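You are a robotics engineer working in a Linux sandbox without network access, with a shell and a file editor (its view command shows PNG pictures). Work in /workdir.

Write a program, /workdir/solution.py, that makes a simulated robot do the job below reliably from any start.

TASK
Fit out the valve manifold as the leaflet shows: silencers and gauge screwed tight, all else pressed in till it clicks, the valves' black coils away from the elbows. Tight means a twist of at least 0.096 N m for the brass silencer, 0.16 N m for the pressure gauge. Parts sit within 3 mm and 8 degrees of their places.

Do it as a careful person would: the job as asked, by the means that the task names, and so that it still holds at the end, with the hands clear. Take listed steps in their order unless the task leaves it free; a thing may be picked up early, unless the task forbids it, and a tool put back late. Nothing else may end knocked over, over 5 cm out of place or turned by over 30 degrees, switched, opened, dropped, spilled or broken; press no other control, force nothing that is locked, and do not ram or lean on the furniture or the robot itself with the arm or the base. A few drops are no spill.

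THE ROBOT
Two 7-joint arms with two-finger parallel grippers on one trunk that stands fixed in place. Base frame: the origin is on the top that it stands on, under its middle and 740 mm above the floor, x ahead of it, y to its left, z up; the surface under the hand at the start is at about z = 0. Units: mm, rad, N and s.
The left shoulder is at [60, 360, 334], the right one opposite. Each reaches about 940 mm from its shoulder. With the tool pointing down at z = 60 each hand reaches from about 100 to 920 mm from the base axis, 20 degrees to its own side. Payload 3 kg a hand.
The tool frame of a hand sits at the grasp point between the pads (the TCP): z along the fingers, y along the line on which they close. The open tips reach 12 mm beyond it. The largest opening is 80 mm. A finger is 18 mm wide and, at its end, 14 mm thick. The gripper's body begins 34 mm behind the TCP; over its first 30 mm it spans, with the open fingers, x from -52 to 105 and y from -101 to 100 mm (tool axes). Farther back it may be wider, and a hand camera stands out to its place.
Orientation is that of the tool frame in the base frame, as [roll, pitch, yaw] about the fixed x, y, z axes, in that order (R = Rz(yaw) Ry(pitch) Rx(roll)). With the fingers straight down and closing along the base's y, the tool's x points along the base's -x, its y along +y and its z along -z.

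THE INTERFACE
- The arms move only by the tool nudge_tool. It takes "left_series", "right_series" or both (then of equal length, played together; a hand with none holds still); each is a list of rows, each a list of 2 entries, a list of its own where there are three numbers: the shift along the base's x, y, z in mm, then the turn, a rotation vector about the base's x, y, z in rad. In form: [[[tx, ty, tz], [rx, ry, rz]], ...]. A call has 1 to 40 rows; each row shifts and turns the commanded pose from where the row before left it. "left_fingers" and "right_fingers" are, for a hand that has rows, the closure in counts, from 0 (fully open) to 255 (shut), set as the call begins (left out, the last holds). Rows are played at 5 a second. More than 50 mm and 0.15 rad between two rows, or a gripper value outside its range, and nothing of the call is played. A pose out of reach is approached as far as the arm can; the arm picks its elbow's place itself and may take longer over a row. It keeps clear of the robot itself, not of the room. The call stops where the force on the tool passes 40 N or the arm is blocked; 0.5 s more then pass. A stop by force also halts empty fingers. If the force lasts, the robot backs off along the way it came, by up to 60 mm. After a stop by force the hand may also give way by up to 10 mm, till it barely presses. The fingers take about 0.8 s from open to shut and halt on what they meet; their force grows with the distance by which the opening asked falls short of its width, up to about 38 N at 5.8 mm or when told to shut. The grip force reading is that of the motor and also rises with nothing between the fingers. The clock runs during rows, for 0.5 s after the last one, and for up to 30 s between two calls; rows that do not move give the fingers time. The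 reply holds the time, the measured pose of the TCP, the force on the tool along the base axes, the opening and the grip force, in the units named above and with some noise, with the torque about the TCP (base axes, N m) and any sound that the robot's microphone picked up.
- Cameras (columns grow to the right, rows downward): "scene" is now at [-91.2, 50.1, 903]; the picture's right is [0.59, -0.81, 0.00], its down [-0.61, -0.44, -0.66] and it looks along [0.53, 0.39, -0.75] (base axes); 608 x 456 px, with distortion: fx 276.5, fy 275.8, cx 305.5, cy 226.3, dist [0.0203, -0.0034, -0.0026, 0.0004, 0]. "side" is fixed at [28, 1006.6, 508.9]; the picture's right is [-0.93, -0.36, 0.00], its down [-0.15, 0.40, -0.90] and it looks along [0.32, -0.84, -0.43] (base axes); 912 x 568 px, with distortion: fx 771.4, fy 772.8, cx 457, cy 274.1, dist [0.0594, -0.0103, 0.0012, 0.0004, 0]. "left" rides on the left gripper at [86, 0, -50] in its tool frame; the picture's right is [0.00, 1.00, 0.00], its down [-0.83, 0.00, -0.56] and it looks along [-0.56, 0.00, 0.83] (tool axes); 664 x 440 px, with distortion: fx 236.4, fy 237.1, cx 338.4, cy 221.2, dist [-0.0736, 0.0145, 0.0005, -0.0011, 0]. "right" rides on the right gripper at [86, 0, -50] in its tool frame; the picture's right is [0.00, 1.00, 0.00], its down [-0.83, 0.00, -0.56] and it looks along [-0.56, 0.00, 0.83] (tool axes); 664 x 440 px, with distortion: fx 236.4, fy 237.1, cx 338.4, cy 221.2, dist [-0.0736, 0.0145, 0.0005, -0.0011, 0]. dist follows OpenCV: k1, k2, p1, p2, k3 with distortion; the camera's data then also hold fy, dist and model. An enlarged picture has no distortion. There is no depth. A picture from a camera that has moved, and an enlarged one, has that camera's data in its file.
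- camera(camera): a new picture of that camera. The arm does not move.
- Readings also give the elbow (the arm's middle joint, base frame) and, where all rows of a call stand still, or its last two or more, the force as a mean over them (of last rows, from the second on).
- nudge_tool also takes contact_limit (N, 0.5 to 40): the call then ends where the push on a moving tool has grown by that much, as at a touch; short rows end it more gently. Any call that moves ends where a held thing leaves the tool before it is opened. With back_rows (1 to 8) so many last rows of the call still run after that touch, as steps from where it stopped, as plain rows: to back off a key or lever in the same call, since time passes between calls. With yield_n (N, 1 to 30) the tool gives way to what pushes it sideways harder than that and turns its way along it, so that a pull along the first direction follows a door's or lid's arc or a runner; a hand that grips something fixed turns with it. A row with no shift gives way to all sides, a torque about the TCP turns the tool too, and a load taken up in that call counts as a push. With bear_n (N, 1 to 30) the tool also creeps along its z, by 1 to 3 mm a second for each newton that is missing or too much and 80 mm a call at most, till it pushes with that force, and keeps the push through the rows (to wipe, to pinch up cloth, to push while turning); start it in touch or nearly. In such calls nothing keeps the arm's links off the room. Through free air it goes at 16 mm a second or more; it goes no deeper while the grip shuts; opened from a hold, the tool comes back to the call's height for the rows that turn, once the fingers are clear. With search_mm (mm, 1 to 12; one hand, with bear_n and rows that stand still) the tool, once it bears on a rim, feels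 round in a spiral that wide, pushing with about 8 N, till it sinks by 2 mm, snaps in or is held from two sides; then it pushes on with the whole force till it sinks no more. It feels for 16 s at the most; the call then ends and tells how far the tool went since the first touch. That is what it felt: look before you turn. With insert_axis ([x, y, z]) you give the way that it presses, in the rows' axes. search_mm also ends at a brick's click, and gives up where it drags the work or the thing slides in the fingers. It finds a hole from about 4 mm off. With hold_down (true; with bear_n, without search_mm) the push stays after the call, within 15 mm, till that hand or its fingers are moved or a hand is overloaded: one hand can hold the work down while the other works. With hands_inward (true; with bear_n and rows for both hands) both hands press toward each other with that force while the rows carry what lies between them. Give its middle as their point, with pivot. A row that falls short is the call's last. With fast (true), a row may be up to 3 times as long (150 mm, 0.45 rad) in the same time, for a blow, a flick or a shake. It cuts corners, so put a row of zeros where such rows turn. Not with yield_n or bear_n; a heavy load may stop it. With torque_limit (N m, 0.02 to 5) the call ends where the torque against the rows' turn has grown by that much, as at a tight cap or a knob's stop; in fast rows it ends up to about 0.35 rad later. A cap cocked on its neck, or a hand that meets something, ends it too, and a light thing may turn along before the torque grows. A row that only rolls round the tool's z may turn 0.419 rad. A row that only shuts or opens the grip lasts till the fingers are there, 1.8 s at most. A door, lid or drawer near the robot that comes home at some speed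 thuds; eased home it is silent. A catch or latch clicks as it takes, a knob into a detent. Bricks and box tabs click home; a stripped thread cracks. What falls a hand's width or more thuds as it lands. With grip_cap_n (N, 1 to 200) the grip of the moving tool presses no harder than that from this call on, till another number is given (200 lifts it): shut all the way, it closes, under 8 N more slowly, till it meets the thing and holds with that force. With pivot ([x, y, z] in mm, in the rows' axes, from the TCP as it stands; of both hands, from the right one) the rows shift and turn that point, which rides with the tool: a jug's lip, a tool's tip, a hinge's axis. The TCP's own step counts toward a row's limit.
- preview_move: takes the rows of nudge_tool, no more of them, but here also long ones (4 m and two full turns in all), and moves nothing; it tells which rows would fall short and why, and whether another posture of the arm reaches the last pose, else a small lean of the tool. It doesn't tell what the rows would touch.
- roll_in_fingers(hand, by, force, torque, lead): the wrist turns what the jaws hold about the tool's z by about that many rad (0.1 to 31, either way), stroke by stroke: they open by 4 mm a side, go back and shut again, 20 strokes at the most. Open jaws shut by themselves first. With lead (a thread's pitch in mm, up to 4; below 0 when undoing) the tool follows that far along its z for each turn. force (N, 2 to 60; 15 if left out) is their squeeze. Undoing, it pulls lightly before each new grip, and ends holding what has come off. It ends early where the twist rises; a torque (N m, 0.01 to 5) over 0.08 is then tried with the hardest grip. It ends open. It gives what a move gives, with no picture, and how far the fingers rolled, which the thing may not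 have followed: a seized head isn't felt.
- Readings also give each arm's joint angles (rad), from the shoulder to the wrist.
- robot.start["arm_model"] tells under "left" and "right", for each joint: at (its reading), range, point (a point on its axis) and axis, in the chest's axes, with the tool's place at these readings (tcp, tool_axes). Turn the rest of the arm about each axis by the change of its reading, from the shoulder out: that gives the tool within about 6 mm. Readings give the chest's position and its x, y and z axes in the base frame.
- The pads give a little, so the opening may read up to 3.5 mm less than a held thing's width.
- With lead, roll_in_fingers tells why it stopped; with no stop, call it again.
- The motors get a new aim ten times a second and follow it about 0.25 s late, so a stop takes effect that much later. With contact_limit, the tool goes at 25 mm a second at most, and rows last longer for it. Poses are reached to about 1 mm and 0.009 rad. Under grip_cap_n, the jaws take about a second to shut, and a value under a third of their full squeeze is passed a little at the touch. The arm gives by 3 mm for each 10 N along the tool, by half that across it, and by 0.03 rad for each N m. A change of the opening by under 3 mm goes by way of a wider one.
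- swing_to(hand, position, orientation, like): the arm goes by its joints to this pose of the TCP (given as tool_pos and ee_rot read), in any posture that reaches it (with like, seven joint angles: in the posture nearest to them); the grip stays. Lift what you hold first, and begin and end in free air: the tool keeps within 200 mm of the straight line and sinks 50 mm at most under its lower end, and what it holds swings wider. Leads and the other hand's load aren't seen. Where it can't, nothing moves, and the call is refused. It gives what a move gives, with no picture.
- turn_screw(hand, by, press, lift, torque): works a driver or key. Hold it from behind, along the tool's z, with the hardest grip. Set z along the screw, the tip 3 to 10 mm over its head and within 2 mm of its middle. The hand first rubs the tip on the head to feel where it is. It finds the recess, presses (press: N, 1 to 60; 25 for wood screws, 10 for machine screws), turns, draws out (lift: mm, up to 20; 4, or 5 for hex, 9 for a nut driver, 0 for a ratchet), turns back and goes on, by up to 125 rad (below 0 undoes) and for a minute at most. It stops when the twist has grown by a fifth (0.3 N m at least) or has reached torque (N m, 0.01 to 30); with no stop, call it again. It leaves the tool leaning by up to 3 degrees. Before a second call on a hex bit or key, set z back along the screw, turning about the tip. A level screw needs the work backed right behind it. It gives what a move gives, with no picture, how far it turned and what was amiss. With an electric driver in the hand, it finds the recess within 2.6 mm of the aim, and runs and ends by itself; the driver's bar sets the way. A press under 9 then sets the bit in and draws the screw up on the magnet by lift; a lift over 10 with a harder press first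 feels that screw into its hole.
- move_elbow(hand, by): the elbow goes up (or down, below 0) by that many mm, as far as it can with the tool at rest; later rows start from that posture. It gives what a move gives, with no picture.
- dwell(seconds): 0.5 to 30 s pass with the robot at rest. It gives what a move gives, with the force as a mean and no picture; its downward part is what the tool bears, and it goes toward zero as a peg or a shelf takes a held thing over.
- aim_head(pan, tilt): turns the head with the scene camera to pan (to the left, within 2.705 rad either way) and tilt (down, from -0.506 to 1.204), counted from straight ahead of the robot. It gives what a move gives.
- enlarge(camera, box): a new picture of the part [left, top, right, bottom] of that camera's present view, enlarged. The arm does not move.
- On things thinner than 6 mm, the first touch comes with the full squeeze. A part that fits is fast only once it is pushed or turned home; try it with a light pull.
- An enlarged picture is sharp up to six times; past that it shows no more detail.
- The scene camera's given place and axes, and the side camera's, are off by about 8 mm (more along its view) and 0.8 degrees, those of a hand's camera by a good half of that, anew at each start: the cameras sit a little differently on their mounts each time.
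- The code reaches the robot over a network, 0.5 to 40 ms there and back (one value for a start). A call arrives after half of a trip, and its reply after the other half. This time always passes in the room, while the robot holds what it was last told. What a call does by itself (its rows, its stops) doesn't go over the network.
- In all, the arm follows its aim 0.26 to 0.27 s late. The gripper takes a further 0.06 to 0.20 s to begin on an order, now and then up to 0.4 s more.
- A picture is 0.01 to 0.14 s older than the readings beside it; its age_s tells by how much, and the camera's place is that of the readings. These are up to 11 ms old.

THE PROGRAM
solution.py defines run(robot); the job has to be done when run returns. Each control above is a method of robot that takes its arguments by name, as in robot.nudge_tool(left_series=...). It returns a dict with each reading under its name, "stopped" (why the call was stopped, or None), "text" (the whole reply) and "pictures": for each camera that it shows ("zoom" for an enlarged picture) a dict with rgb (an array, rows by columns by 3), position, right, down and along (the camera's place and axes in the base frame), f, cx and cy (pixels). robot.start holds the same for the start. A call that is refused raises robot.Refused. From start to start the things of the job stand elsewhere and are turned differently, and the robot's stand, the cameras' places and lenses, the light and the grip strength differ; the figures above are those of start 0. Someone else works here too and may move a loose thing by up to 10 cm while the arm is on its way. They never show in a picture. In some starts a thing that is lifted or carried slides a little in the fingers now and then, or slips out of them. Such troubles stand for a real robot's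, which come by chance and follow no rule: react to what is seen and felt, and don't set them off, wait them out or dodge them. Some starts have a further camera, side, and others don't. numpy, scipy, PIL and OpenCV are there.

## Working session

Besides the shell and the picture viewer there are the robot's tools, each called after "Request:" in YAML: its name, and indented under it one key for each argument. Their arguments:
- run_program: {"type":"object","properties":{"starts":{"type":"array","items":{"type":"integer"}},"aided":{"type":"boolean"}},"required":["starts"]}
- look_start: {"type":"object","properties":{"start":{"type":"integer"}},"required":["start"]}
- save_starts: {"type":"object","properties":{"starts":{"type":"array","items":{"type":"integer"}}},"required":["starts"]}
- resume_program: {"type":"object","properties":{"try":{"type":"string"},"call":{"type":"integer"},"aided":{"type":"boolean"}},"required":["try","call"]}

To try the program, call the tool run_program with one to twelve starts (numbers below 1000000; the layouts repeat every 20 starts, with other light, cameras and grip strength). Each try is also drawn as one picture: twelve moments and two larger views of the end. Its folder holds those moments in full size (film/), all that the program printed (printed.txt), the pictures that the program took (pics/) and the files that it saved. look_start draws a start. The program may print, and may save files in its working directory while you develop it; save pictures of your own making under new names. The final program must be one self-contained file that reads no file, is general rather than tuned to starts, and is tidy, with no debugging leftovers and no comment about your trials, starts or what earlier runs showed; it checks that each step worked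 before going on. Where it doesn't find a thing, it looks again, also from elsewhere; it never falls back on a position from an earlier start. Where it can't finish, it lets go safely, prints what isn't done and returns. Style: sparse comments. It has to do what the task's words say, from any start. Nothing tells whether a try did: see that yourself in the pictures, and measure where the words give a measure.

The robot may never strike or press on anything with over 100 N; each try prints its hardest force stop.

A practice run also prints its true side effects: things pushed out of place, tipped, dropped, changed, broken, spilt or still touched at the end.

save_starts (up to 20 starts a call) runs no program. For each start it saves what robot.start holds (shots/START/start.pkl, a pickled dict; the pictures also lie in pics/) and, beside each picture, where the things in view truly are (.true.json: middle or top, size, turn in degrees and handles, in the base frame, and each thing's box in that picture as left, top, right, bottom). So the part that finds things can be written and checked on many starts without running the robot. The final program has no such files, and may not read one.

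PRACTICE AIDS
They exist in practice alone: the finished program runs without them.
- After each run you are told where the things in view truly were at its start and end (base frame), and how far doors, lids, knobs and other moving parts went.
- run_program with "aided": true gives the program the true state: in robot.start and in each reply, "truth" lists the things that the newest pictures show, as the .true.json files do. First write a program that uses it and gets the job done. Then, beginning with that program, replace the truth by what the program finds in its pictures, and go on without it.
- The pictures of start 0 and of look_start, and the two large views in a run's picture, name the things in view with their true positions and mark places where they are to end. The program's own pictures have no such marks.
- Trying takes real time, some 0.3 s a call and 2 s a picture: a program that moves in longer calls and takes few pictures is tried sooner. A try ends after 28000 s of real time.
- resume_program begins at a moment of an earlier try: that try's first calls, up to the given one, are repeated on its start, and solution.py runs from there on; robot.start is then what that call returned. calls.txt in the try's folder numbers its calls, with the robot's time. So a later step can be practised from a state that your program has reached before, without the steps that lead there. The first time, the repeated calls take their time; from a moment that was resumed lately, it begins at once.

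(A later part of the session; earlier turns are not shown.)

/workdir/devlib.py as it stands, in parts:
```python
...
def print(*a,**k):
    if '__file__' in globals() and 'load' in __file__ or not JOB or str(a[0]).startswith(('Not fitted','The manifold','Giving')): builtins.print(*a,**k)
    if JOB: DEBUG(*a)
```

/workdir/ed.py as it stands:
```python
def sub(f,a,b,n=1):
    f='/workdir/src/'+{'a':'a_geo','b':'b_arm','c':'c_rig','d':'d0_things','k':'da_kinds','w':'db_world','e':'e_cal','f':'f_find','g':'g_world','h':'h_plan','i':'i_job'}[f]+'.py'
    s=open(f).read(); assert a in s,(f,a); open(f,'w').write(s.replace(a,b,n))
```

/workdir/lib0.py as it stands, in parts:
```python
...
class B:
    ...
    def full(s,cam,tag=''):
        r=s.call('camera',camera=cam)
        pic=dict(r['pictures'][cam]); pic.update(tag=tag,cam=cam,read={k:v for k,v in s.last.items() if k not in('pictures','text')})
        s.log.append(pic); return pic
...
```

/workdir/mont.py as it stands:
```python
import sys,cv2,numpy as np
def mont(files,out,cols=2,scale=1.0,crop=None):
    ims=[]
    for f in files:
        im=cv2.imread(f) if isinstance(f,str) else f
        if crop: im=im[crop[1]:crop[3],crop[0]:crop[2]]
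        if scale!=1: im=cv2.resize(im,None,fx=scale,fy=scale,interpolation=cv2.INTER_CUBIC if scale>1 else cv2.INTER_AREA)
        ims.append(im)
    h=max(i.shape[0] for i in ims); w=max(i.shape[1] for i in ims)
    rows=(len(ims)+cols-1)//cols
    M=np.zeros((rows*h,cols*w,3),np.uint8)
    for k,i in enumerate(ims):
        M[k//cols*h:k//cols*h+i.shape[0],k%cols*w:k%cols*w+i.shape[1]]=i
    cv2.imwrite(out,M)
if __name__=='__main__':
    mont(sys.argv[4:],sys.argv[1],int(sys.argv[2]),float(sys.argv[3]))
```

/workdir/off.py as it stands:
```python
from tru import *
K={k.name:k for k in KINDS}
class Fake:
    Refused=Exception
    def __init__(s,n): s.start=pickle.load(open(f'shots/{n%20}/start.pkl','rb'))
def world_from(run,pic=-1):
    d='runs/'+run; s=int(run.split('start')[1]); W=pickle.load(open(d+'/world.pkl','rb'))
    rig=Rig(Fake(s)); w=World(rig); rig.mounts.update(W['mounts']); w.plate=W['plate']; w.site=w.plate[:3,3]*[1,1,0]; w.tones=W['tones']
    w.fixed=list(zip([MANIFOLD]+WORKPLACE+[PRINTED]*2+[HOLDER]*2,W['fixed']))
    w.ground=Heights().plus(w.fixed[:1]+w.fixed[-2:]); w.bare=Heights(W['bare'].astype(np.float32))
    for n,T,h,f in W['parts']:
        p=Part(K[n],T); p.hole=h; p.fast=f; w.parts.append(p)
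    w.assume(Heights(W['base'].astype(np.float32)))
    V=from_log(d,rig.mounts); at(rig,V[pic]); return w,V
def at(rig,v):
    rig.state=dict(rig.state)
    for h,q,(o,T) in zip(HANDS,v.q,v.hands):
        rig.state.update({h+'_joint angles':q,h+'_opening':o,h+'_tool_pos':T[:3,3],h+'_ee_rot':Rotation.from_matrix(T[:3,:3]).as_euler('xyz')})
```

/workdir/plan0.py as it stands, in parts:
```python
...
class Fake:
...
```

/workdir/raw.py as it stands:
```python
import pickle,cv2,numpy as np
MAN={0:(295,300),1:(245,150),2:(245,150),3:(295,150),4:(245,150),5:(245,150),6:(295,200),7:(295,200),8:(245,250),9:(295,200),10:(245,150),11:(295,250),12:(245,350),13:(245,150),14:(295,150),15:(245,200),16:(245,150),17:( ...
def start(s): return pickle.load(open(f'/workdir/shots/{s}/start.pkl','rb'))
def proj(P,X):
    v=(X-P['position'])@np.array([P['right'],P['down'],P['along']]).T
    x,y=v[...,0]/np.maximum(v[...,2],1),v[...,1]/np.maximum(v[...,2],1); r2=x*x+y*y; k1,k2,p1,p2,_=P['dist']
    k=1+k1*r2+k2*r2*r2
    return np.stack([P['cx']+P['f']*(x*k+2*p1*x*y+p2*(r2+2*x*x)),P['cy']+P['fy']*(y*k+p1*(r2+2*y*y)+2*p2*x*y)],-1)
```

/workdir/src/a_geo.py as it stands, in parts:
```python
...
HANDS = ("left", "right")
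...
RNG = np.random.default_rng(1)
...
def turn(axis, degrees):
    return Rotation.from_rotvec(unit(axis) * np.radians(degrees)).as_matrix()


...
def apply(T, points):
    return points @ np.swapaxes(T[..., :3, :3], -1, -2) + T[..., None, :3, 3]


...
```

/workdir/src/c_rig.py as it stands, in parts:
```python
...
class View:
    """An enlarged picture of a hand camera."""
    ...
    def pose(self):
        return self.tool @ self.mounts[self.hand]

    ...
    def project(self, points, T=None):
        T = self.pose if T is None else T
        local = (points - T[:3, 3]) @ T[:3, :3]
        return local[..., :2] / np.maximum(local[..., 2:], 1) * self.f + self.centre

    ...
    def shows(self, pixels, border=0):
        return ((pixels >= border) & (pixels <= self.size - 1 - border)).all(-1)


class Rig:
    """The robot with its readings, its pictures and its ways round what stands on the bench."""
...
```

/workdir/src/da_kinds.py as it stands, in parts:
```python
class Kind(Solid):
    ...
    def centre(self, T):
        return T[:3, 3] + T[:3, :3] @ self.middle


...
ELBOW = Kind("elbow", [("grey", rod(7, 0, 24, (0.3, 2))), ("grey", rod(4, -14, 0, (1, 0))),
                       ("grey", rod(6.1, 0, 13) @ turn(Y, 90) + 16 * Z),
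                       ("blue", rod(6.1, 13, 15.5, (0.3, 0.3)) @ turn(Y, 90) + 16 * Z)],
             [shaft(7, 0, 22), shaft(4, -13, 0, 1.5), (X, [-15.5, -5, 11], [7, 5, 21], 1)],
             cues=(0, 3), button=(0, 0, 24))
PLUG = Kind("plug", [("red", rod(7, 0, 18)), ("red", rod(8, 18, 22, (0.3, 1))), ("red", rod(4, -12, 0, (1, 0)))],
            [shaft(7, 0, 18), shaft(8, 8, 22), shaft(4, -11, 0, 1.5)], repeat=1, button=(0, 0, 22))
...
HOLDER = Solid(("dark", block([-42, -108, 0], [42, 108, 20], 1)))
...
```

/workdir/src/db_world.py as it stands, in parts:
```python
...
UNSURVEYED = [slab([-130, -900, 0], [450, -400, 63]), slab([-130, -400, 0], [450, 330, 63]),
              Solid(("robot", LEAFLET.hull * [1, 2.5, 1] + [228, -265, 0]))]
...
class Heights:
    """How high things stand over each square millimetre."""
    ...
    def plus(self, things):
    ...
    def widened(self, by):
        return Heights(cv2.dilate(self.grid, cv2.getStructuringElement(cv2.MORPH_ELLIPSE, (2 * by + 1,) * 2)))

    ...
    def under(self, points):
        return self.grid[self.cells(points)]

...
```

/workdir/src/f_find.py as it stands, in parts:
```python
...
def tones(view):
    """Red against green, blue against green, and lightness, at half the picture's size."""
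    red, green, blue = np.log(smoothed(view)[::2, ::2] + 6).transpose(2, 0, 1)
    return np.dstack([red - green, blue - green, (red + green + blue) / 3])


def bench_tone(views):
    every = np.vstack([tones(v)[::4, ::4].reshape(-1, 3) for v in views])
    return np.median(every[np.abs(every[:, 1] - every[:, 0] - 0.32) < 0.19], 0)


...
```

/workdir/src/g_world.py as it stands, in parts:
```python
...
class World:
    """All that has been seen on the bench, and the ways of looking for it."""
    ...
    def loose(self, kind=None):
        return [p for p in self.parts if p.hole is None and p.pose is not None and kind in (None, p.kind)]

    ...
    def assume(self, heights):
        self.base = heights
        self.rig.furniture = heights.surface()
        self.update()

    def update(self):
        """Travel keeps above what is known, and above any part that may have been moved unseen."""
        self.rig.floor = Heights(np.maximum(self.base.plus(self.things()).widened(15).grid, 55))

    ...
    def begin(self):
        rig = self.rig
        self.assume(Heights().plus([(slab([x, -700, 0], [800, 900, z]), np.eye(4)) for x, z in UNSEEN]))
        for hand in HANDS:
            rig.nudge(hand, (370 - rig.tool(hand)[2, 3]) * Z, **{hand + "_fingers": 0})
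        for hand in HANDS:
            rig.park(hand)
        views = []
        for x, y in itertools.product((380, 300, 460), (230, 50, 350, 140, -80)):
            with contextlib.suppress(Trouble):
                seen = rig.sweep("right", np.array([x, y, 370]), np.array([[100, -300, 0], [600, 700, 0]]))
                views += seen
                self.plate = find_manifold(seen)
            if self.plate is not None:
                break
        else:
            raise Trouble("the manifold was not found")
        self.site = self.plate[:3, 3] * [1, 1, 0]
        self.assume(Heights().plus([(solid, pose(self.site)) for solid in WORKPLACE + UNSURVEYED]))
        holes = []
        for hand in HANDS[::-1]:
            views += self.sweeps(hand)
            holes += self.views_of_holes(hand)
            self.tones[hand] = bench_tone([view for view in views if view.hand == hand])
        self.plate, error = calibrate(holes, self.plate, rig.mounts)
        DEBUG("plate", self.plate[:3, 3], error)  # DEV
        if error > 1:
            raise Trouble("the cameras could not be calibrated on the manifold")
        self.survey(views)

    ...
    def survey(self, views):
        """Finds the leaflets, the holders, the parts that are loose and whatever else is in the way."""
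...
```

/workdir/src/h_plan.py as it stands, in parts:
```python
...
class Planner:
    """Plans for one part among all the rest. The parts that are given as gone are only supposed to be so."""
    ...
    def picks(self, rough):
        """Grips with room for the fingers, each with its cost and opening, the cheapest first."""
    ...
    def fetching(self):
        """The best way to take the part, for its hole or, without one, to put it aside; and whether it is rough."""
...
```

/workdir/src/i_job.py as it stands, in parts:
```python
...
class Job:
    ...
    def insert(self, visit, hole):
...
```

View /tmp/a.png

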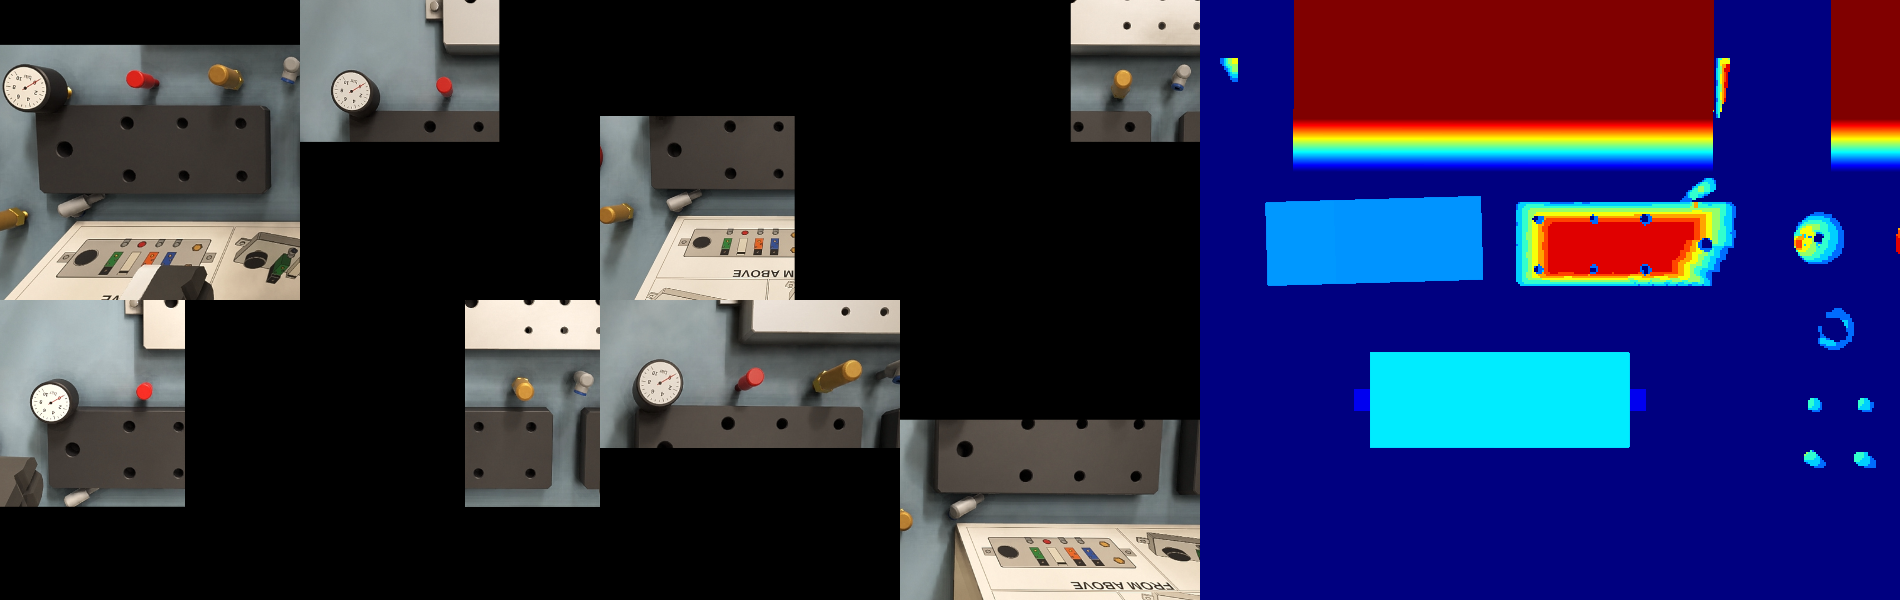

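```bash
cd /workdir && cat tru.py | head -30; ls runs/*/log.pkl | tr '\n' ' '; python3 - <<'E'
import json,glob
for f in sorted(glob.glob('/workdir/shots/1/pics/*.true.json'))[:1]:
    d=json.load(open(f)); print(type(d)); 
    for t in (d if isinstance(d,list) else d['things']):
        if 'holder' in t['name'] or 'leaf' in t['name']: print(t)
E
```

```text
from load import *
from raw import MAN
NAMES={'blue valve':BLUE,'orange valve':ORANGE,'green valve':GREEN,'blanking module':BLANK,'brass silencer':SILENCER,'pressure gauge':GAUGE,'elbow connector':ELBOW,'stop plug':PLUG}
def standing(t,k,dy=90):
    R=turn(Z,t['yaw']+dy); return pose(np.array(t['centre'])-R@k.middle,R)
def data(s):
    d=glob.glob(f'runs/01[89]_start{s}')[0]
    m,plate=pickle.load(open(d+'/cal.pkl','rb')); V=from_log(d,m); tr={}
    for v in V:
        for t in v.truth or []:
            if 'centre' in t: tr[t['name'],tuple(t['centre'])]=t
    return V,plate,list(tr.values())
def report(k,T,mark,tr):
    c=apply(T,k.middle[None])[0]; ts=[t for t in tr if NAMES.get(t['name']) is k]
    t=min(ts,key=lambda t:np.linalg.norm(t['centre']-c)) if ts else None
    if t is None or np.linalg.norm(t['centre']-c)>25:
        u=min(tr,key=lambda t:np.linalg.norm(t['centre']-c))
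        return f"[F:{u['name'].split()[-1][:4] if np.linalg.norm(u['centre']-c)<35 else c.round()} {mark:.2f}]"
    tilt=np.degrees(np.arccos(np.clip(T[2,2],-1,1))); yaw=np.degrees(np.arctan2(T[1,0],T[0,0]))
    dy=(yaw-t['yaw']-90+180)%360-180 if k.repeat==360 and t['tilt']<10 else 0
    return f"[{mark:.2f} d{np.linalg.norm(t['centre']-c):.1f}"+(f" t{tilt:.0f}/{t['tilt']}" if tilt>3 or t['tilt'] else "")+(f" y{dy:.0f}]" if abs(dy)>2 else "]")
runs/003_start0/log.pkl runs/004_start0/log.pkl runs/005_start0/log.pkl runs/007_start1/log.pkl runs/007_start3/log.pkl runs/008_start0/log.pkl runs/008_start12/log.pkl runs/008_start13/log.pkl runs/008_start14/log.pkl runs/008_start2/log.pkl runs/008_start5/log.pkl runs/008_start8/log.pkl runs/008_start9/log.pkl runs/009_start1/log.pkl runs/010_start1/log.pkl runs/011_start1/log.pkl runs/011_start2/log.pkl runs/012_start6/log.pkl runs/013_start10/log.pkl runs/015_start4/log.pkl runs/016_start12/log.pkl runs/017_start27/log.pkl runs/018_start20/log.pkl runs/018_start21/log.pkl runs/018_start22/log.pkl runs/018_start25/log.pkl runs/018_start28/log.pkl runs/018_start29/log.pkl runs/018_start32/log.pkl runs/018_start33/log.pkl runs/018_start34/log.pkl runs/018_start37/log.pkl runs/019_start10/log.pkl runs/019_start11/log.pkl runs/019_start2/log.pkl runs/019_start6/log.pkl runs/020_start10/log.pkl runs/020_start11/log.pkl runs/020_start2/log.pkl runs/021_start10/log.pkl runs/021_start11/log.pkl runs/021_start2/log.pkl runs/024_start10/log.pkl runs/024_start11/log.pkl runs/024_start15/log.pkl runs/024_start2/log.pkl runs/027_start12/log.pkl runs/028_start40/log.pkl runs/028_start41/log.pkl runs/028_start43/log.pkl runs/028_start44/log.pkl runs/028_start45/log.pkl runs/028_start46/log.pkl runs/028_start47/log.pkl <class 'dict'>
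{'name': 'leaflet', 'centre': [574.0, 150.0, 133.0], 'size': [420.0, 193.0, 265.0], 'yaw': -90.0, 'tilt': 0, 'foot_top_z': [0.0, 265.0], 'box': [-2, 188, 258, 411]}
{'name': 'fitting holder', 'centre': [405.0, 25.0, 10.0], 'size': [216.0, 84.0, 20.0], 'yaw': -90.0, 'tilt': 0, 'foot_top_z': [0.0, 20.0], 'box': [0, 112, 83, 178]}
{'name': 'valve holder', 'centre': [405.0, 275.0, 10.0], 'size': [216.0, 84.0, 20.0], 'yaw': -90.0, 'tilt': 0, 'foot_top_z': [0.0, 20.0], 'box': [58, 106, 240, 177]}
```

```bash
cd /workdir && cat > fixt.py <<'E'
from off import *
def truth(s):
    out={}
    for f in glob.glob(f'shots/{s%20}/pics/*.true.json'):
        for t in json.load(open(f))['things']:
            if 'centre' in t: out[t['name'],tuple(t['centre'])]=t
    return list(out.values())
def loadrun(r):
    d='runs/'+r
    if os.path.exists(d+'/world.pkl'):
        W=pickle.load(open(d+'/world.pkl','rb')); m,plate=W['mounts'],W['plate']
    else: m,plate=pickle.load(open(d+'/cal.pkl','rb'))
    L=pickle.load(open(d+'/log.pkl','rb')); V=[]
    for e in L:
        if e['tag'] not in('-','sweep','cal'): break
        if e['tag']=='cal': continue
        v=View.__new__(View); v.__dict__.update(e); v.rgb=cv2.imdecode(e['rgb'],1); v.mounts=m; V.append(v)
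    return V,plate
RUNS=[r[5:] for r in sorted(glob.glob('runs/018_*')+glob.glob('runs/02[4789]_*')+glob.glob('runs/03*_*')) if os.path.exists(r+'/log.pkl')]
if __name__=='__main__':
  for r in RUNS:
    s=int(r.split('start')[1]); V,plate=loadrun(r); tr=truth(s); line=r[4:].ljust(8)
    for h in HANDS:
        vs=[v for v in V if v.hand==h]; b=bench_tone(vs); line+=f" |{h[0]} b{b[0]:+.2f}{b[1]:+.2f}"
        for name in ('holder','man'):
            if name=='holder': pts=np.vstack([apply(pose(t['centre'],turn(Z,t['yaw']+90)),np.c_[RNG.uniform([-36,-100],[36,100],(150,2)),np.full(150,10)]) for t in tr if 'holder' in t['name']])
            else: pts=apply(plate,np.c_[RNG.uniform([-44,-120],[44,120],(150,2)),np.zeros(150)])
            vals=[]
            for v in vs:
                px=v.project(pts); px=px[v.shows(px,3)]
                if len(px): vals.append(tones(v)[(px[:,1]/2).astype(int),(px[:,0]/2).astype(int)])
            m=np.median(np.vstack(vals),0)-b+[-0.17,0.12,0]; line+=f" {name[0]} {m[0]:+.2f}{m[1]:+.2f} c{np.hypot(*m[:2]):.2f} l{m[2]:+.2f}"
    print(line,flush=True)
E
python3 fixt.py
```

```text
start20  |l b-0.21+0.16 h +0.00+0.02 c0.02 l-0.79 m +0.02-0.02 c0.03 l+0.14 |r b-0.20+0.15 h +0.01+0.02 c0.02 l-0.84 m +0.02-0.02 c0.03 l+0.22
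start21  |l b-0.14+0.10 h -0.00+0.02 c0.02 l-0.97 m +0.01-0.01 c0.01 l+0.29 |r b-0.14+0.08 h -0.01+0.04 c0.04 l-0.89 m -0.00+0.01 c0.01 l+0.25
start22  |l b-0.15+0.15 h +0.00+0.02 c0.02 l-0.95 m +0.01-0.02 c0.02 l+0.26 |r b-0.17+0.12 h -0.00+0.03 c0.03 l-0.85 m +0.01-0.00 c0.01 l+0.26
start25  |l b-0.13+0.08 h +0.01+0.02 c0.02 l-0.90 m +0.03-0.05 c0.06 l+0.04 |r b-0.10+0.05 h +0.02+0.01 c0.02 l-0.80 m +0.02-0.02 c0.03 l+0.44
start28  |l b-0.14+0.09 h +0.01+0.01 c0.02 l-1.02 m +0.03-0.05 c0.06 l-0.14 |r b-0.10+0.09 h +0.01+0.01 c0.01 l-0.93 m +0.03-0.04 c0.04 l+0.07
start29  |l b-0.16+0.13 h -0.01+0.03 c0.03 l-0.96 m +0.01-0.02 c0.02 l+0.18 |r b-0.17+0.15 h -0.01+0.05 c0.05 l-0.87 m -0.00-0.00 c0.00 l+0.21
start32  |l b-0.15+0.04 h +0.00+0.02 c0.02 l-0.67 m +0.02-0.04 c0.04 l+0.02 |r b-0.09+0.04 h +0.03+0.00 c0.03 l-0.76 m +0.03-0.02 c0.04 l+0.30
start33  |l b-0.16+0.13 h +0.01+0.01 c0.02 l-0.95 m +0.02-0.02 c0.03 l+0.31 |r b-0.16+0.15 h -0.00+0.02 c0.02 l-1.08 m -0.01-0.00 c0.01 l+0.43
start34  |l b-0.18+0.18 h +0.02+0.01 c0.02 l-0.92 m +0.03-0.03 c0.04 l+0.21 |r b-0.19+0.15 h +0.01+0.02 c0.02 l-0.95 m +0.02-0.01 c0.02 l+0.35
start37  |l b-0.23+0.16 h -0.02+0.06 c0.06 l-0.53 m +0.01-0.01 c0.02 l+0.44 |r b-0.20+0.15 h -0.01+0.05 c0.05 l-0.64 m +0.01-0.01 c0.01 l+0.39
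start10  |l b-0.15+0.09 h +0.02+0.01 c0.02 l-0.77 m +0.02-0.02 c0.03 l+0.32 |r b-0.15+0.08 h -0.01+0.02 c0.03 l-0.86 m -0.00+0.01 c0.01 l+0.46
start11  |l b-0.15+0.13 h +0.00-0.01 c0.01 l-0.87 m +0.03-0.04 c0.05 l+0.14 |r b-0.23+0.16 h -0.01+0.03 c0.03 l-0.83 m +0.02-0.02 c0.03 l+0.23
start15  |l b-0.12+0.09 h -0.01+0.03 c0.03 l-0.87 m +0.01-0.02 c0.02 l+0.11 |r b-0.08+0.06 h -0.00+0.04 c0.04 l-0.74 m -0.01+0.00 c0.01 l+0.25
start2   |l b-0.16+0.13 h -0.02+0.02 c0.03 l-0.81 m +0.01-0.01 c0.02 l+0.26 |r b-0.20+0.12 h -0.03+0.05 c0.06 l-0.82 m +0.01-0.00 c0.01 l+0.34
start12  |l b-0.15+0.08 h +0.00+0.03 c0.03 l-0.73 m +0.02-0.03 c0.04 l+0.16 |r b-0.16+0.08 h -0.01+0.03 c0.04 l-0.70 m +0.01-0.00 c0.01 l+0.25
start40  |l b-0.18+0.12 h +0.01+0.00 c0.01 l-0.83 m +0.04-0.05 c0.06 l+0.06 |r b-0.15+0.11 h +0.02+0.01 c0.02 l-0.79 m +0.02-0.01 c0.02 l+0.42
start41  |l b-0.11+0.03 h +0.02+0.01 c0.02 l-0.73 m +0.02-0.02 c0.03 l+0.37 |r b-0.11+0.03 h +0.03-0.00 c0.03 l-0.16 m +0.00+0.01 c0.01 l+0.96
start43  |l b-0.12+0.07 h +0.03+0.02 c0.04 l-1.22 m +0.02-0.02 c0.03 l+0.13 |r b-0.13+0.07 h +0.01+0.03 c0.03 l-0.83 m +0.01+0.00 c0.01 l+0.41
start44  |l b-0.12+0.05 h +0.00+0.01 c0.01 l-0.82 m -0.00-0.01 c0.01 l+0.19 |r b-0.13+0.04 h -0.00+0.03 c0.03 l-0.75 m -0.03+0.04 c0.05 l+0.36
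start45  |l b-0.11+0.07 h +0.02+0.03 c0.04 l-0.92 m +0.01-0.02 c0.02 l+0.22 |r b-0.10+0.06 h +0.01+0.04 c0.04 l-0.78 m -0.00+0.01 c0.01 l+0.48
start46  |l b-0.13+0.07 h +0.00+0.02 c0.02 l-1.04 m +0.02-0.04 c0.04 l+0.01 |r b-0.11+0.05 h +0.01+0.02 c0.03 l-0.83 m +0.00+0.00 c0.00 l+0.33
start47  |l b-0.16+0.11 h -0.00+0.01 c0.01 l-0.95 m +0.03-0.05 c0.06 l-0.03 |r b-0.20+0.09 h -0.01+0.03 c0.03 l-0.78 m +0.02-0.00 c0.02 l+0.37
```

```bash
cd /workdir && python3 - <<'E'
from ed import sub
sub('f','''def bench_tone(views):
    every = np.vstack([tones(v)[::4, ::4].reshape(-1, 3) for v in views])
    return np.median(every[np.abs(every[:, 1] - every[:, 0] - 0.32) < 0.19], 0)
''','''def bench_tone(views, site):
    """The commonest tone of the bench round the manifold."""
    spots = np.mgrid[-120:230:5, -390:310:5, :1].reshape(3, -1).T
    spots = site + spots[(np.abs(spots[:, :2] - [15, 0]) > [85, 165]).any(1) & (np.abs(spots[:, 0] - 165) > 55)]
    pixels = [view.project(spots) for view in views]
    every = np.vstack([tones(view)[tuple(p[view.shows(p, 2), ::-1].T.astype(int) // 2)]
                       for view, p in zip(views, pixels)])
    return np.median(every[np.linalg.norm((every - np.median(every, 0))[:, :2], axis=1) < 0.09], 0)
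''')
sub('g','bench_tone([view for view in views if view.hand == hand])','bench_tone([view for view in views if view.hand == hand], self.site)')
E
sed -i 's/b=bench_tone(vs);/b=bench_tone(vs,plate[:3,3]*[1,1,0]);/' fixt.py; python3 fixt.py
```

```text
start20  |l b-0.21+0.16 h +0.01+0.02 c0.02 l-0.93 m +0.02-0.02 c0.03 l-0.00 |r b-0.20+0.15 h +0.01+0.02 c0.02 l-0.93 m +0.02-0.01 c0.03 l+0.13
start21  |l b-0.14+0.10 h -0.00+0.02 c0.02 l-1.09 m +0.01-0.01 c0.01 l+0.17 |r b-0.14+0.08 h -0.01+0.04 c0.04 l-0.94 m -0.01+0.01 c0.02 l+0.20
start22  |l b-0.15+0.15 h +0.00+0.02 c0.02 l-1.04 m +0.01-0.01 c0.02 l+0.18 |r b-0.16+0.11 h -0.01+0.03 c0.03 l-0.92 m +0.00-0.00 c0.00 l+0.19
start25  |l b-0.13+0.08 h +0.01+0.02 c0.02 l-1.02 m +0.03-0.05 c0.06 l-0.08 |r b-0.08+0.04 h +0.01+0.02 c0.03 l-0.95 m +0.01-0.00 c0.01 l+0.28
start28  |l b-0.14+0.09 h +0.01+0.01 c0.02 l-1.16 m +0.04-0.05 c0.06 l-0.28 |r b-0.10+0.08 h +0.01+0.01 c0.01 l-0.98 m +0.03-0.04 c0.04 l+0.03
start29  |l b-0.16+0.13 h -0.01+0.03 c0.03 l-1.20 m +0.01-0.02 c0.02 l-0.06 |r b-0.16+0.15 h -0.01+0.05 c0.05 l-0.94 m -0.00-0.00 c0.00 l+0.14
start32  |l b-0.16+0.04 h +0.00+0.02 c0.02 l-0.74 m +0.03-0.03 c0.04 l-0.04 |r b-0.07+0.03 h +0.01+0.02 c0.02 l-0.82 m +0.01-0.01 c0.01 l+0.24
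start33  |l b-0.16+0.13 h +0.01+0.01 c0.02 l-1.05 m +0.02-0.02 c0.02 l+0.20 |r b-0.16+0.15 h -0.00+0.02 c0.02 l-1.17 m -0.01-0.00 c0.01 l+0.34
start34  |l b-0.19+0.18 h +0.02+0.01 c0.02 l-1.15 m +0.03-0.03 c0.04 l-0.02 |r b-0.19+0.15 h +0.01+0.02 c0.03 l-1.03 m +0.02-0.01 c0.02 l+0.28
start37  |l b-0.23+0.17 h -0.01+0.05 c0.05 l-0.93 m +0.02-0.02 c0.02 l+0.04 |r b-0.20+0.15 h -0.01+0.05 c0.05 l-0.73 m +0.01-0.01 c0.01 l+0.29
start10  |l b-0.14+0.08 h +0.02+0.01 c0.02 l-0.80 m +0.02-0.02 c0.03 l+0.29 |r b-0.15+0.08 h -0.01+0.03 c0.03 l-0.95 m -0.00+0.01 c0.01 l+0.37
start11  |l b-0.15+0.13 h +0.00-0.01 c0.01 l-1.06 m +0.04-0.04 c0.05 l-0.06 |r b-0.23+0.16 h -0.00+0.03 c0.03 l-0.93 m +0.02-0.02 c0.03 l+0.13
start15  |l b-0.12+0.08 h -0.02+0.03 c0.03 l-0.97 m +0.01-0.02 c0.02 l+0.00 |r b-0.07+0.05 h -0.01+0.05 c0.05 l-0.87 m -0.02+0.01 c0.02 l+0.12
start2   |l b-0.16+0.12 h -0.02+0.03 c0.04 l-0.89 m +0.01-0.00 c0.01 l+0.18 |r b-0.20+0.11 h -0.03+0.06 c0.06 l-0.88 m +0.00+0.01 c0.01 l+0.28
start12  |l b-0.15+0.08 h +0.00+0.03 c0.03 l-0.85 m +0.02-0.03 c0.03 l+0.04 |r b-0.15+0.08 h -0.02+0.03 c0.04 l-0.78 m +0.00-0.00 c0.00 l+0.17
start40  |l b-0.19+0.12 h +0.02-0.00 c0.02 l-0.96 m +0.04-0.05 c0.06 l-0.08 |r b-0.15+0.11 h +0.02+0.01 c0.02 l-0.90 m +0.02-0.01 c0.03 l+0.32
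start41  |l b-0.09+0.02 h +0.00+0.02 c0.02 l-0.88 m -0.00-0.01 c0.01 l+0.22 |r b-0.08+0.00 h -0.00+0.02 c0.02 l-0.80 m -0.03+0.04 c0.05 l+0.33
start43  |l b-0.11+0.06 h +0.02+0.02 c0.03 l-1.32 m +0.02-0.02 c0.02 l+0.02 |r b-0.13+0.07 h +0.01+0.03 c0.03 l-0.87 m +0.01+0.00 c0.01 l+0.37
start44  |l b-0.12+0.05 h -0.00+0.02 c0.02 l-0.85 m -0.01-0.01 c0.01 l+0.17 |r b-0.12+0.03 h -0.01+0.03 c0.03 l-0.82 m -0.04+0.04 c0.06 l+0.29
start45  |l b-0.11+0.06 h +0.01+0.04 c0.04 l-0.96 m +0.01-0.01 c0.01 l+0.18 |r b-0.09+0.05 h +0.00+0.04 c0.04 l-0.87 m -0.01+0.01 c0.01 l+0.38
start46  |l b-0.13+0.07 h -0.00+0.02 c0.02 l-1.12 m +0.02-0.04 c0.04 l-0.07 |r b-0.11+0.05 h +0.00+0.03 c0.03 l-0.88 m -0.00+0.00 c0.00 l+0.28
start47  |l b-0.17+0.11 h -0.00+0.01 c0.01 l-1.05 m +0.04-0.05 c0.06 l-0.13 |r b-0.20+0.09 h -0.00+0.03 c0.03 l-0.85 m +0.02-0.00 c0.02 l+0.30
```

```bash
cd /workdir && python3 - <<'E'
from ed import sub
sub('f','- bench + [-0.17, 0.12, 0])','- bench + [-0.17, 0.12, 0.1])')
E
cat > fixt2.py <<'E'
from fixt import *
def world(r):
    s=int(r.split('start')[1]); V,plate=loadrun(r); w=World(Rig(Fake(s))); w.plate=plate; w.site=plate[:3,3]*[1,1,0]
    w.tones={h:bench_tone([v for v in V if v.hand==h],w.site) for h in HANDS}; return w,V,truth(s)
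if __name__=='__main__':
  k=int(sys.argv[1]); World.gather=lambda *a:None
  for r in RUNS[k::2]:
    w,V,tr=world(r); t0=time.time(); w.survey(V); line=r[4:].ljust(8)
    for solid,T in w.fixed[-4:]:
        c=solid.middle@T[:3,:3].T+T[:3,3]; ts=[t for t in tr if ('holder' if solid is HOLDER else 'leaflet') in t['name']]
        t=min(ts,key=lambda t:np.linalg.norm(t['centre']-c)); d=(c-t['centre'])[:2]
        line+=f" [{d[0]:+.1f} {d[1]:+.1f} {np.degrees(np.arctan2(T[1,0],T[0,0]))-t['yaw']-90:+.1f}]" if np.linalg.norm(d)<300 else " [-]"
    print(line,f"{time.time()-t0:.0f}s",flush=True)
E
(python3 fixt2.py 0 > o1.txt 2>&1 & python3 fixt2.py 1 > o2.txt 2>&1; wait); cat o1.txt o2.txt
```

```text
Traceback (most recent call last):
  File "/workdir/fixt2.py", line 8, in <module>
    w,V,tr=world(r); t0=time.time(); w.survey(V); line=r[4:].ljust(8)
                                     ~~~~~~~~^^^
  File "/workdir/src/g_world.py", line 107, in survey
    sights = [self.sight(view) for view in views]
              ~~~~~~~~~~^^^^^^
  File "/workdir/src/g_world.py", line 39, in sight
    return Sight(view, self.tones[view.hand], known + self.things(but))
  File "/workdir/src/f_find.py", line 51, in __init__
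    for solid, T in [(hand_solid(round(opening)), T) for opening, T in view.hands] + list(known):
                                                                       ^^^^^^^^^^
AttributeError: 'View' object has no attribute 'hands'. Did you mean: 'hand'?
Traceback (most recent call last):
  File "/workdir/fixt2.py", line 8, in <module>
    w,V,tr=world(r); t0=time.time(); w.survey(V); line=r[4:].ljust(8)
                                     ~~~~~~~~^^^
  File "/workdir/src/g_world.py", line 107, in survey
    sights = [self.sight(view) for view in views]
              ~~~~~~~~~~^^^^^^
  File "/workdir/src/g_world.py", line 39, in sight
    return Sight(view, self.tones[view.hand], known + self.things(but))
  File "/workdir/src/f_find.py", line 51, in __init__
    for solid, T in [(hand_solid(round(opening)), T) for opening, T in view.hands] + list(known):
                                                                       ^^^^^^^^^^
AttributeError: 'View' object has no attribute 'hands'. Did you mean: 'hand'?
```

```bash
cd /workdir && sed -i "s/v.mounts=m; V.append(v)/v.mounts=m; v.__dict__.setdefault('hands',[(e.get('opening'),e['tool'])]); V.append(v)/" fixt.py; (python3 fixt2.py 0 > o1.txt 2>&1 & python3 fixt2.py 1 > o2.txt 2>&1; wait); cat o1.txt o2.txt
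```

```text
Traceback (most recent call last):
  File "/workdir/fixt2.py", line 11, in <module>
    t=min(ts,key=lambda t:np.linalg.norm(t['centre']-c)); d=(c-t['centre'])[:2]
ValueError: min() iterable argument is empty
start21  [-0.2 +2.4 +0.1] [-] [-0.3 +0.3 +0.1] [-0.2 +0.1 +0.0] 19s
start25  [+0.3 -0.1 -0.0] [-] [-0.2 -0.1 +0.0] [-0.2 -0.1 -0.1] 17s
start29  [+1.4 -0.3 -0.0] [-] [-0.3 +0.4 -0.0] [-0.1 -0.0 +0.0] 17s
start33  [-0.1 +0.7 -0.1] [-0.5 -0.1 -0.0] [+1.9 -244.9 +3.0] [-0.2 -0.0 -0.3] 18s
start37  [+0.6 +1.9 -0.0] [-] [+0.1 -0.3 -0.0] [+1.9 +243.1 +2.9] 16s
start11  [+0.2 +0.3 -0.1] [-] [-0.4 +0.2 -0.1] [+0.0 +0.1 -0.1] 15s
start2   [-0.5 -4.4 +0.2] [-] [-0.5 -0.2 +0.2] [-0.2 +0.1 -0.0] 17s
Traceback (most recent call last):
  File "/workdir/fixt2.py", line 11, in <module>
    t=min(ts,key=lambda t:np.linalg.norm(t['centre']-c)); d=(c-t['centre'])[:2]
ValueError: min() iterable argument is empty
```

```bash
cd /workdir && python3 - <<'E'
s=open('fixt2.py').read()
s=s.replace("return w,V,truth(s)","return w,V,truth(s)+[t for v in V for t in v.truth or [] if 'centre' in t]")
s=s.replace("        t=min(ts,key","        if not ts or min(np.linalg.norm(t['centre']-c) for t in ts)>200: line+=f' ({(c-w.site)[:2].round()})'; continue\n        t=min(ts,key")
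open('fixt2.py','w').write(s)
E
(python3 fixt2.py 0 > o1.txt 2>&1 & python3 fixt2.py 1 > o2.txt 2>&1; wait); cat o1.txt o2.txt
```

```text
start20  [+0.6 -0.5 -0.0] [+0.6 -1.9 -0.0] [+0.5 +0.0 +0.3] [+0.1 -0.4 +0.0] 20s
start22  [+0.1 -3.8 +0.1] [+0.1 -0.0 -0.0] [-0.2 -0.2 +0.1] [+0.1 +0.2 -0.0] 25s
start28  [+0.3 +0.4 +0.0] [+1.5 -1.8 +0.5] [+0.1 -0.5 +0.0] [-0.0 -0.2 +0.0] 17s
start32  [+0.5 -1.6 +0.0] [+0.9 -1.9 -0.1] [-0.1 -0.0 -0.1] [+0.3 -0.2 -0.0] 18s
start34  [+0.0 +1.7 +0.4] [+0.0 -2.2 -0.0] [+0.2 -0.1 -0.0] [+0.0 +0.2 -0.0] 16s
start10  [+1.0 +0.8 -0.2] [+0.4 -1.5 +0.1] [+0.5 -0.4 +0.2] [+0.1 -0.1 -0.1] 16s
start15  [+0.6 -0.3 -0.1] [-0.4 -1.4 -0.1] [-0.0 +0.0 +0.0] [+0.3 -0.1 -0.0] 17s
start12  [-0.4 -3.2 +0.1] [+0.3 -1.9 +0.0] [-0.0 +0.0 +0.1] [-0.2 -0.2 -0.1] 20s
start41  [-0.1 -0.3 -0.0] ([ 324. -542.]) [-0.2 -0.1 -0.0] [-0.2 -0.2 -0.1] 20s
start44  [-0.2 -0.0 +0.2] ([ 325. -541.]) [-0.2 +0.1 -0.0] [-0.2 +0.2 -0.0] 19s
start46  [+0.0 -0.2 +0.0] ([ 324. -542.]) [-0.2 -0.2 -0.1] [+0.4 -0.1 +0.3] 16s
start21  [-0.2 +2.4 +0.1] [+0.3 -1.4 +0.0] [-0.3 +0.3 +0.1] [-0.2 +0.1 +0.0] 19s
start25  [+0.3 -0.1 -0.0] [-0.2 -2.2 +0.0] [-0.2 -0.1 +0.0] [-0.2 -0.1 -0.1] 18s
start29  [+1.4 -0.3 -0.0] [-0.4 -0.2 -0.1] [-0.3 +0.4 -0.0] [-0.1 -0.0 +0.0] 18s
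start33  [-0.1 +0.7 -0.1] [-0.5 -0.1 -0.0] [-0.1 +0.1 -0.0] [-0.2 -0.0 -0.3] 19s
start37  [+0.6 +1.9 -0.0] [+0.2 -2.0 -0.0] [+0.1 -0.3 -0.0] [-0.1 +0.1 -0.1] 16s
start11  [+0.2 +0.3 -0.1] [-0.9 -1.6 -0.1] [-0.4 +0.2 -0.1] [+0.0 +0.1 -0.1] 15s
start2   [-0.5 -4.4 +0.2] [+0.1 -1.8 +0.0] [-0.5 -0.2 +0.2] [-0.2 +0.1 -0.0] 15s
start40  ([325.  -1.]) ([ 325. -541.]) [+0.6 +0.0 +0.3] [+0.3 -0.5 -0.0] 17s
start43  [+0.2 -5.2 -0.0] [+1.5 -2.2 +0.3] ([ 155. -125.]) [-0.3 +0.1 +0.3] 17s
start45  [+0.2 -4.5 -0.0] ([ 348. -542.]) [+0.1 -0.0 +0.0] [+0.2 -0.2 -0.2] 20s
start47  [+0.2 -0.3 -0.0] ([ 310. -545.]) [+0.1 -0.3 -0.1] [-0.2 -0.5 +0.3] 18s
```

```bash
cd /workdir && python3 - <<'E'
from ed import sub
sub('g','self.plate = self.site = self.fixed = self.ground = self.base = self.bare = None','self.plate = self.site = self.fixed = self.ground = self.known = self.base = self.bare = None')
sub('g','''        known = Heights().plus(self.fixed + [(UNSURVEYED[0], pose(self.site))])
        self.assume(Heights(np.maximum(known.grid, 62)))
''','''        self.known = Heights().plus(self.fixed + [(UNSURVEYED[0], pose(self.site))])
        self.assume(Heights(np.maximum(self.known.grid, 62)))
''')
sub('g','np.maximum(known.grid, others.grid)','np.maximum(self.known.grid, others.grid)')
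sub('g','''            self.parts.remove(part)
        self.update()
        return part in self.parts
''','''            self.parts.remove(part)
        elif self.base.under(kind.centre(part.pose)) > kind.centre(part.pose)[2]:
            # It had been taken for something that is in the way.
            its_place = Heights().plus([(kind, part.pose)]).widened(7).grid > 0
            self.base = Heights(np.where(its_place, self.known.grid, self.base.grid))
        self.update()
        return part in self.parts
''')
E
cat > /tmp/v1.py <<'E'
import sys; sys.path.insert(0,'/workdir')
from fixt2 import *
import load
w,V,tr=world('028_start41')
w0,_=world_from('028_start41'); true=w0.loose(ELBOW)[0].pose
def insp(w,p):
    if p.kind is ELBOW and np.linalg.norm(ELBOW.centre(p.pose)-ELBOW.centre(true))<20: p.pose=true
    return True
World.inspect=insp; load.DEBUG=lambda *a:print(*a)
w.survey(V)
p=[p for p in w.parts if p.pose is true][0]
w.parts=[q for q in w.parts if q.kind in(ELBOW,PLUG)]; w.update()
P=Planner(w,p,9); print(len(P.picks(False)),len(P.picks(True)))
v,r=P.fetching(); print(v.cost,v.hand,v.opening,v.grip,r)
pickle.dump((w.base.grid,true),open('/tmp/b41.pkl','wb'))
E
python3 /tmp/v1.py 2>&1 | cut -c1-250
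```

```text
 hints silencer [(array([338., 100.,  21.]), np.float64(1.32)), (array([ 473., -119.,   21.]), np.float64(1.27))]
 hints gauge [(array([350., -69.,  21.]), np.float64(1.79))]
 hints blue valve [(array([257., 375.,  27.]), np.float64(1.47))]
 hints orange valve [(array([541., 420.,  26.]), np.float64(0.84))]
 hints blanking module [(array([328., 218.,  14.]), np.float64(1.57)), (array([330., 174.,  28.]), 0), (array([325., 316.,  28.]), 0), (array([484., -52.,  15.]), 0)]
 hints green valve [(array([386., 424.,  26.]), np.float64(1.39))]
 hints elbow [(array([331., 160.,  19.]), np.float64(1.55)), (array([459., -51.,   6.]), np.float64(1.47)), (array([316., 323.,  19.]), np.float64(1.32)), (array([ 243., -170.,   16.]), np.float64(0.71))]
 hints plug [(array([340.,  20.,  16.]), np.float64(1.3))]
0 12
17.035530590902958 left 41.0 Grip(pose=array([[ 0.23,  0.22, -0.95,  4.34],
       [ 0.89, -0.43,  0.12, -8.69],
       [-0.38, -0.88, -0.29, 16.78],
       [ 0.  ,  0.  ,  0.  ,  1.  ]]), width=np.float64(28.0)) True
```

```bash
cd /workdir && grep -n "stopped" runs/028_start43/debug.txt | grep -v "as much as was asked\|rose to the torque\|sank and bears" | cut -c1-330; echo; for s in 41 43 44 45; do grep -B4 -A2 "TROUBLE no free way" runs/028_start$s/debug.txt | grep -v "elbow: \|: no free" | cut -c1-170; echo; done
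```

```text
238:2802 #160       call 671 nudge_tool right [312.2, -110.3, 102.1] [0.9, 0.3, -0.2] [0.0, -0.01, 0.06] 0.00 {'stopped': 'stopped in row 1 (right hand): the held thing left the tool; the commanded pose is now the measured one', 'stopped in row 1 (right hand)': 'the held thing left the tool; the commanded pose is now the measure
250:3051 #173       call 718 nudge_tool left [397.1, -39.7, 222.0] [-1.7, 0.4, -0.9] [0.01, 0.0, 0.0] 23.10 {'stopped': 'stopped in row 6 (right hand): the force on the tool passed its limit at 47 N (the readings are from after the stop) (hand on the other arm); the comm', 'stops so far': '1, the hardest at 47 N', 'stopped in ro

2281 #132    held 1.10 1.10 [ 0.4 -0.4 -0.3  0.6  0.3  0.2] [ 0.5 -0.5 -0.2  0.9  0.4  0.1]
2281 #132 [c431] held orange valve [540.8 420.5  93.5] t0.2 y-140 1.10 25.70
2282 #132 [c431] put 0.01 [282.02 -94.18  57.87]
2299 #132 [c434] TROUBLE no free way for the arm 
2325 #134    held 1.07 1.07 [ 0.3 -0.2  0.1  0.2  0.1 -0.1] [ 0.3 -0.3  0.2  0.4  0.2 -0. ]
2325 #134 [c439] held orange valve [540.4 420.4  93.5] t0.3 y-140 1.07 25.70
--
3066 #178 [c677] refused [-0.41  0.19  0.86  2.12 -0.36  1.34 -2.11] [-0.64  0.38  1.22  2.26 -0.46  1.42 -2.34] 2
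3066 #178 [c677] refused [-0.41  0.19  0.86  2.12 -0.36  1.34 -2.11] [-0.52  0.29  1.04  2.19 -0.41  1.38 -2.23] 1
3066 #178 [c677] refused [-0.41  0.19  0.86  2.12 -0.36  1.34 -2.11] [-0.47  0.24  0.95  2.16 -0.38  1.36 -2.17] 0
3074 #178 [c677] TROUBLE no free way for the arm 
3083 #178 [c678] refused [-0.41  0.19  0.86  2.12 -0.36  1.34 -2.11] [-0.64  0.38  1.22  2.26 -0.46  1.42 -2.34] 2
3083 #178 [c678] refused [-0.41  0.19  0.86  2.12 -0.36  1.34 -2.11] [-0.52  0.29  1.04  2.19 -0.41  1.38 -2.23] 1
--
3086 #178 [c679] refused [-0.41  0.18  0.86  2.11 -0.35  1.35 -2.12] [-0.64  0.35  1.17  2.26 -0.46  1.42 -2.34] 2
3087 #178 [c679] refused [-0.41  0.18  0.86  2.11 -0.35  1.35 -2.12] [-0.52  0.26  1.01  2.19 -0.4   1.39 -2.23] 1
3087 #178 [c679] refused [-0.41  0.18  0.86  2.11 -0.35  1.35 -2.12] [-0.46  0.22  0.94  2.15 -0.38  1.37 -2.17] 0
3100 #178 [c679] TROUBLE no free way for the arm 
3110 #178 [c680] refused [-0.41  0.18  0.86  2.11 -0.35  1.35 -2.12] [-0.64  0.38  1.22  2.26 -0.46  1.42 -2.34] 2
3110 #178 [c680] refused [-0.41  0.18  0.86  2.11 -0.35  1.35 -2.12] [-0.52  0.28  1.04  2.19 -0.4   1.39 -2.23] 1

3051 #173       call 718 nudge_tool left [397.1, -39.7, 222.0] [-1.7, 0.4, -0.9] [0.01, 0.0, 0.0] 23.10 {'stopped': 'stopped in row 6 (right hand): the force on the tool 
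3056 #175    held 0.32 0.78 [ 0.6  0.5 -1.2  0.2  0.  -0. ] [-5.2  0.3  1.9  0.8 -0.2  5.3]
3056 #175 [c720] held plug [397.5 -41.6 217.6] t89.7 y2 0.78 31.70
3061 #175 [c720] TROUBLE no free way for the arm 
3068 #175       call 721 nudge_tool right [397.2, -57.8, 223.1] [-0.4, -0.6, 0.6] [0.02, -0.02, -0.02] 14.90 {'stops so far': '1, the hardest at 47 N'}
3076 #175       call 722 swing_to left [544.5, 377.6, 379.6] [-0.3, -0.3, 0.6] [-0.01, 0.03, 0.02] 23.10 {'stops so far': '1, the hardest at 47 N'}

1923 #103 [c352] held blanking module [430.2 432.7  81.9] t1.2 y138 1.60 17.10
1923 #103 [c352] onward inf inf
1925 #103 [c352] put 0.01 [ 269.49 -106.6    30.62]
1936 #103 [c352] TROUBLE no free way for the arm 
1957 #105    held 1.64 1.63 [ 0.1  0.1  0.2  0.   0.3 -0.2] [ 0.1  0.2  0.3 -0.2  0.4 -0.4]
1957 #105 [c356] held blanking module [430.1 432.8  81.7] t1.3 y138 1.64 17.10

1329 #74 [c195] held gauge [ 436.5 -122.1   87.4] t90.0 y4 1.60 41.20
1332 #74 [c195] onward inf 3.31
1337 #74 [c195] pass 5.43 42 [-0.  -0.  29.5] [ 0.  0. -1.]
1385 #74 [c201] TROUBLE no free way for the arm 
1417 #76    held 1.62 1.62 [ 0.1  0.3  0.5  0.1 -0.7  0.2] [ 0.1  0.4  0.7  1.  -1.1  0.1]
1417 #76 [c206] held gauge [330.2  59.4 149.1] t57.3 y-155 1.62 41.20
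```

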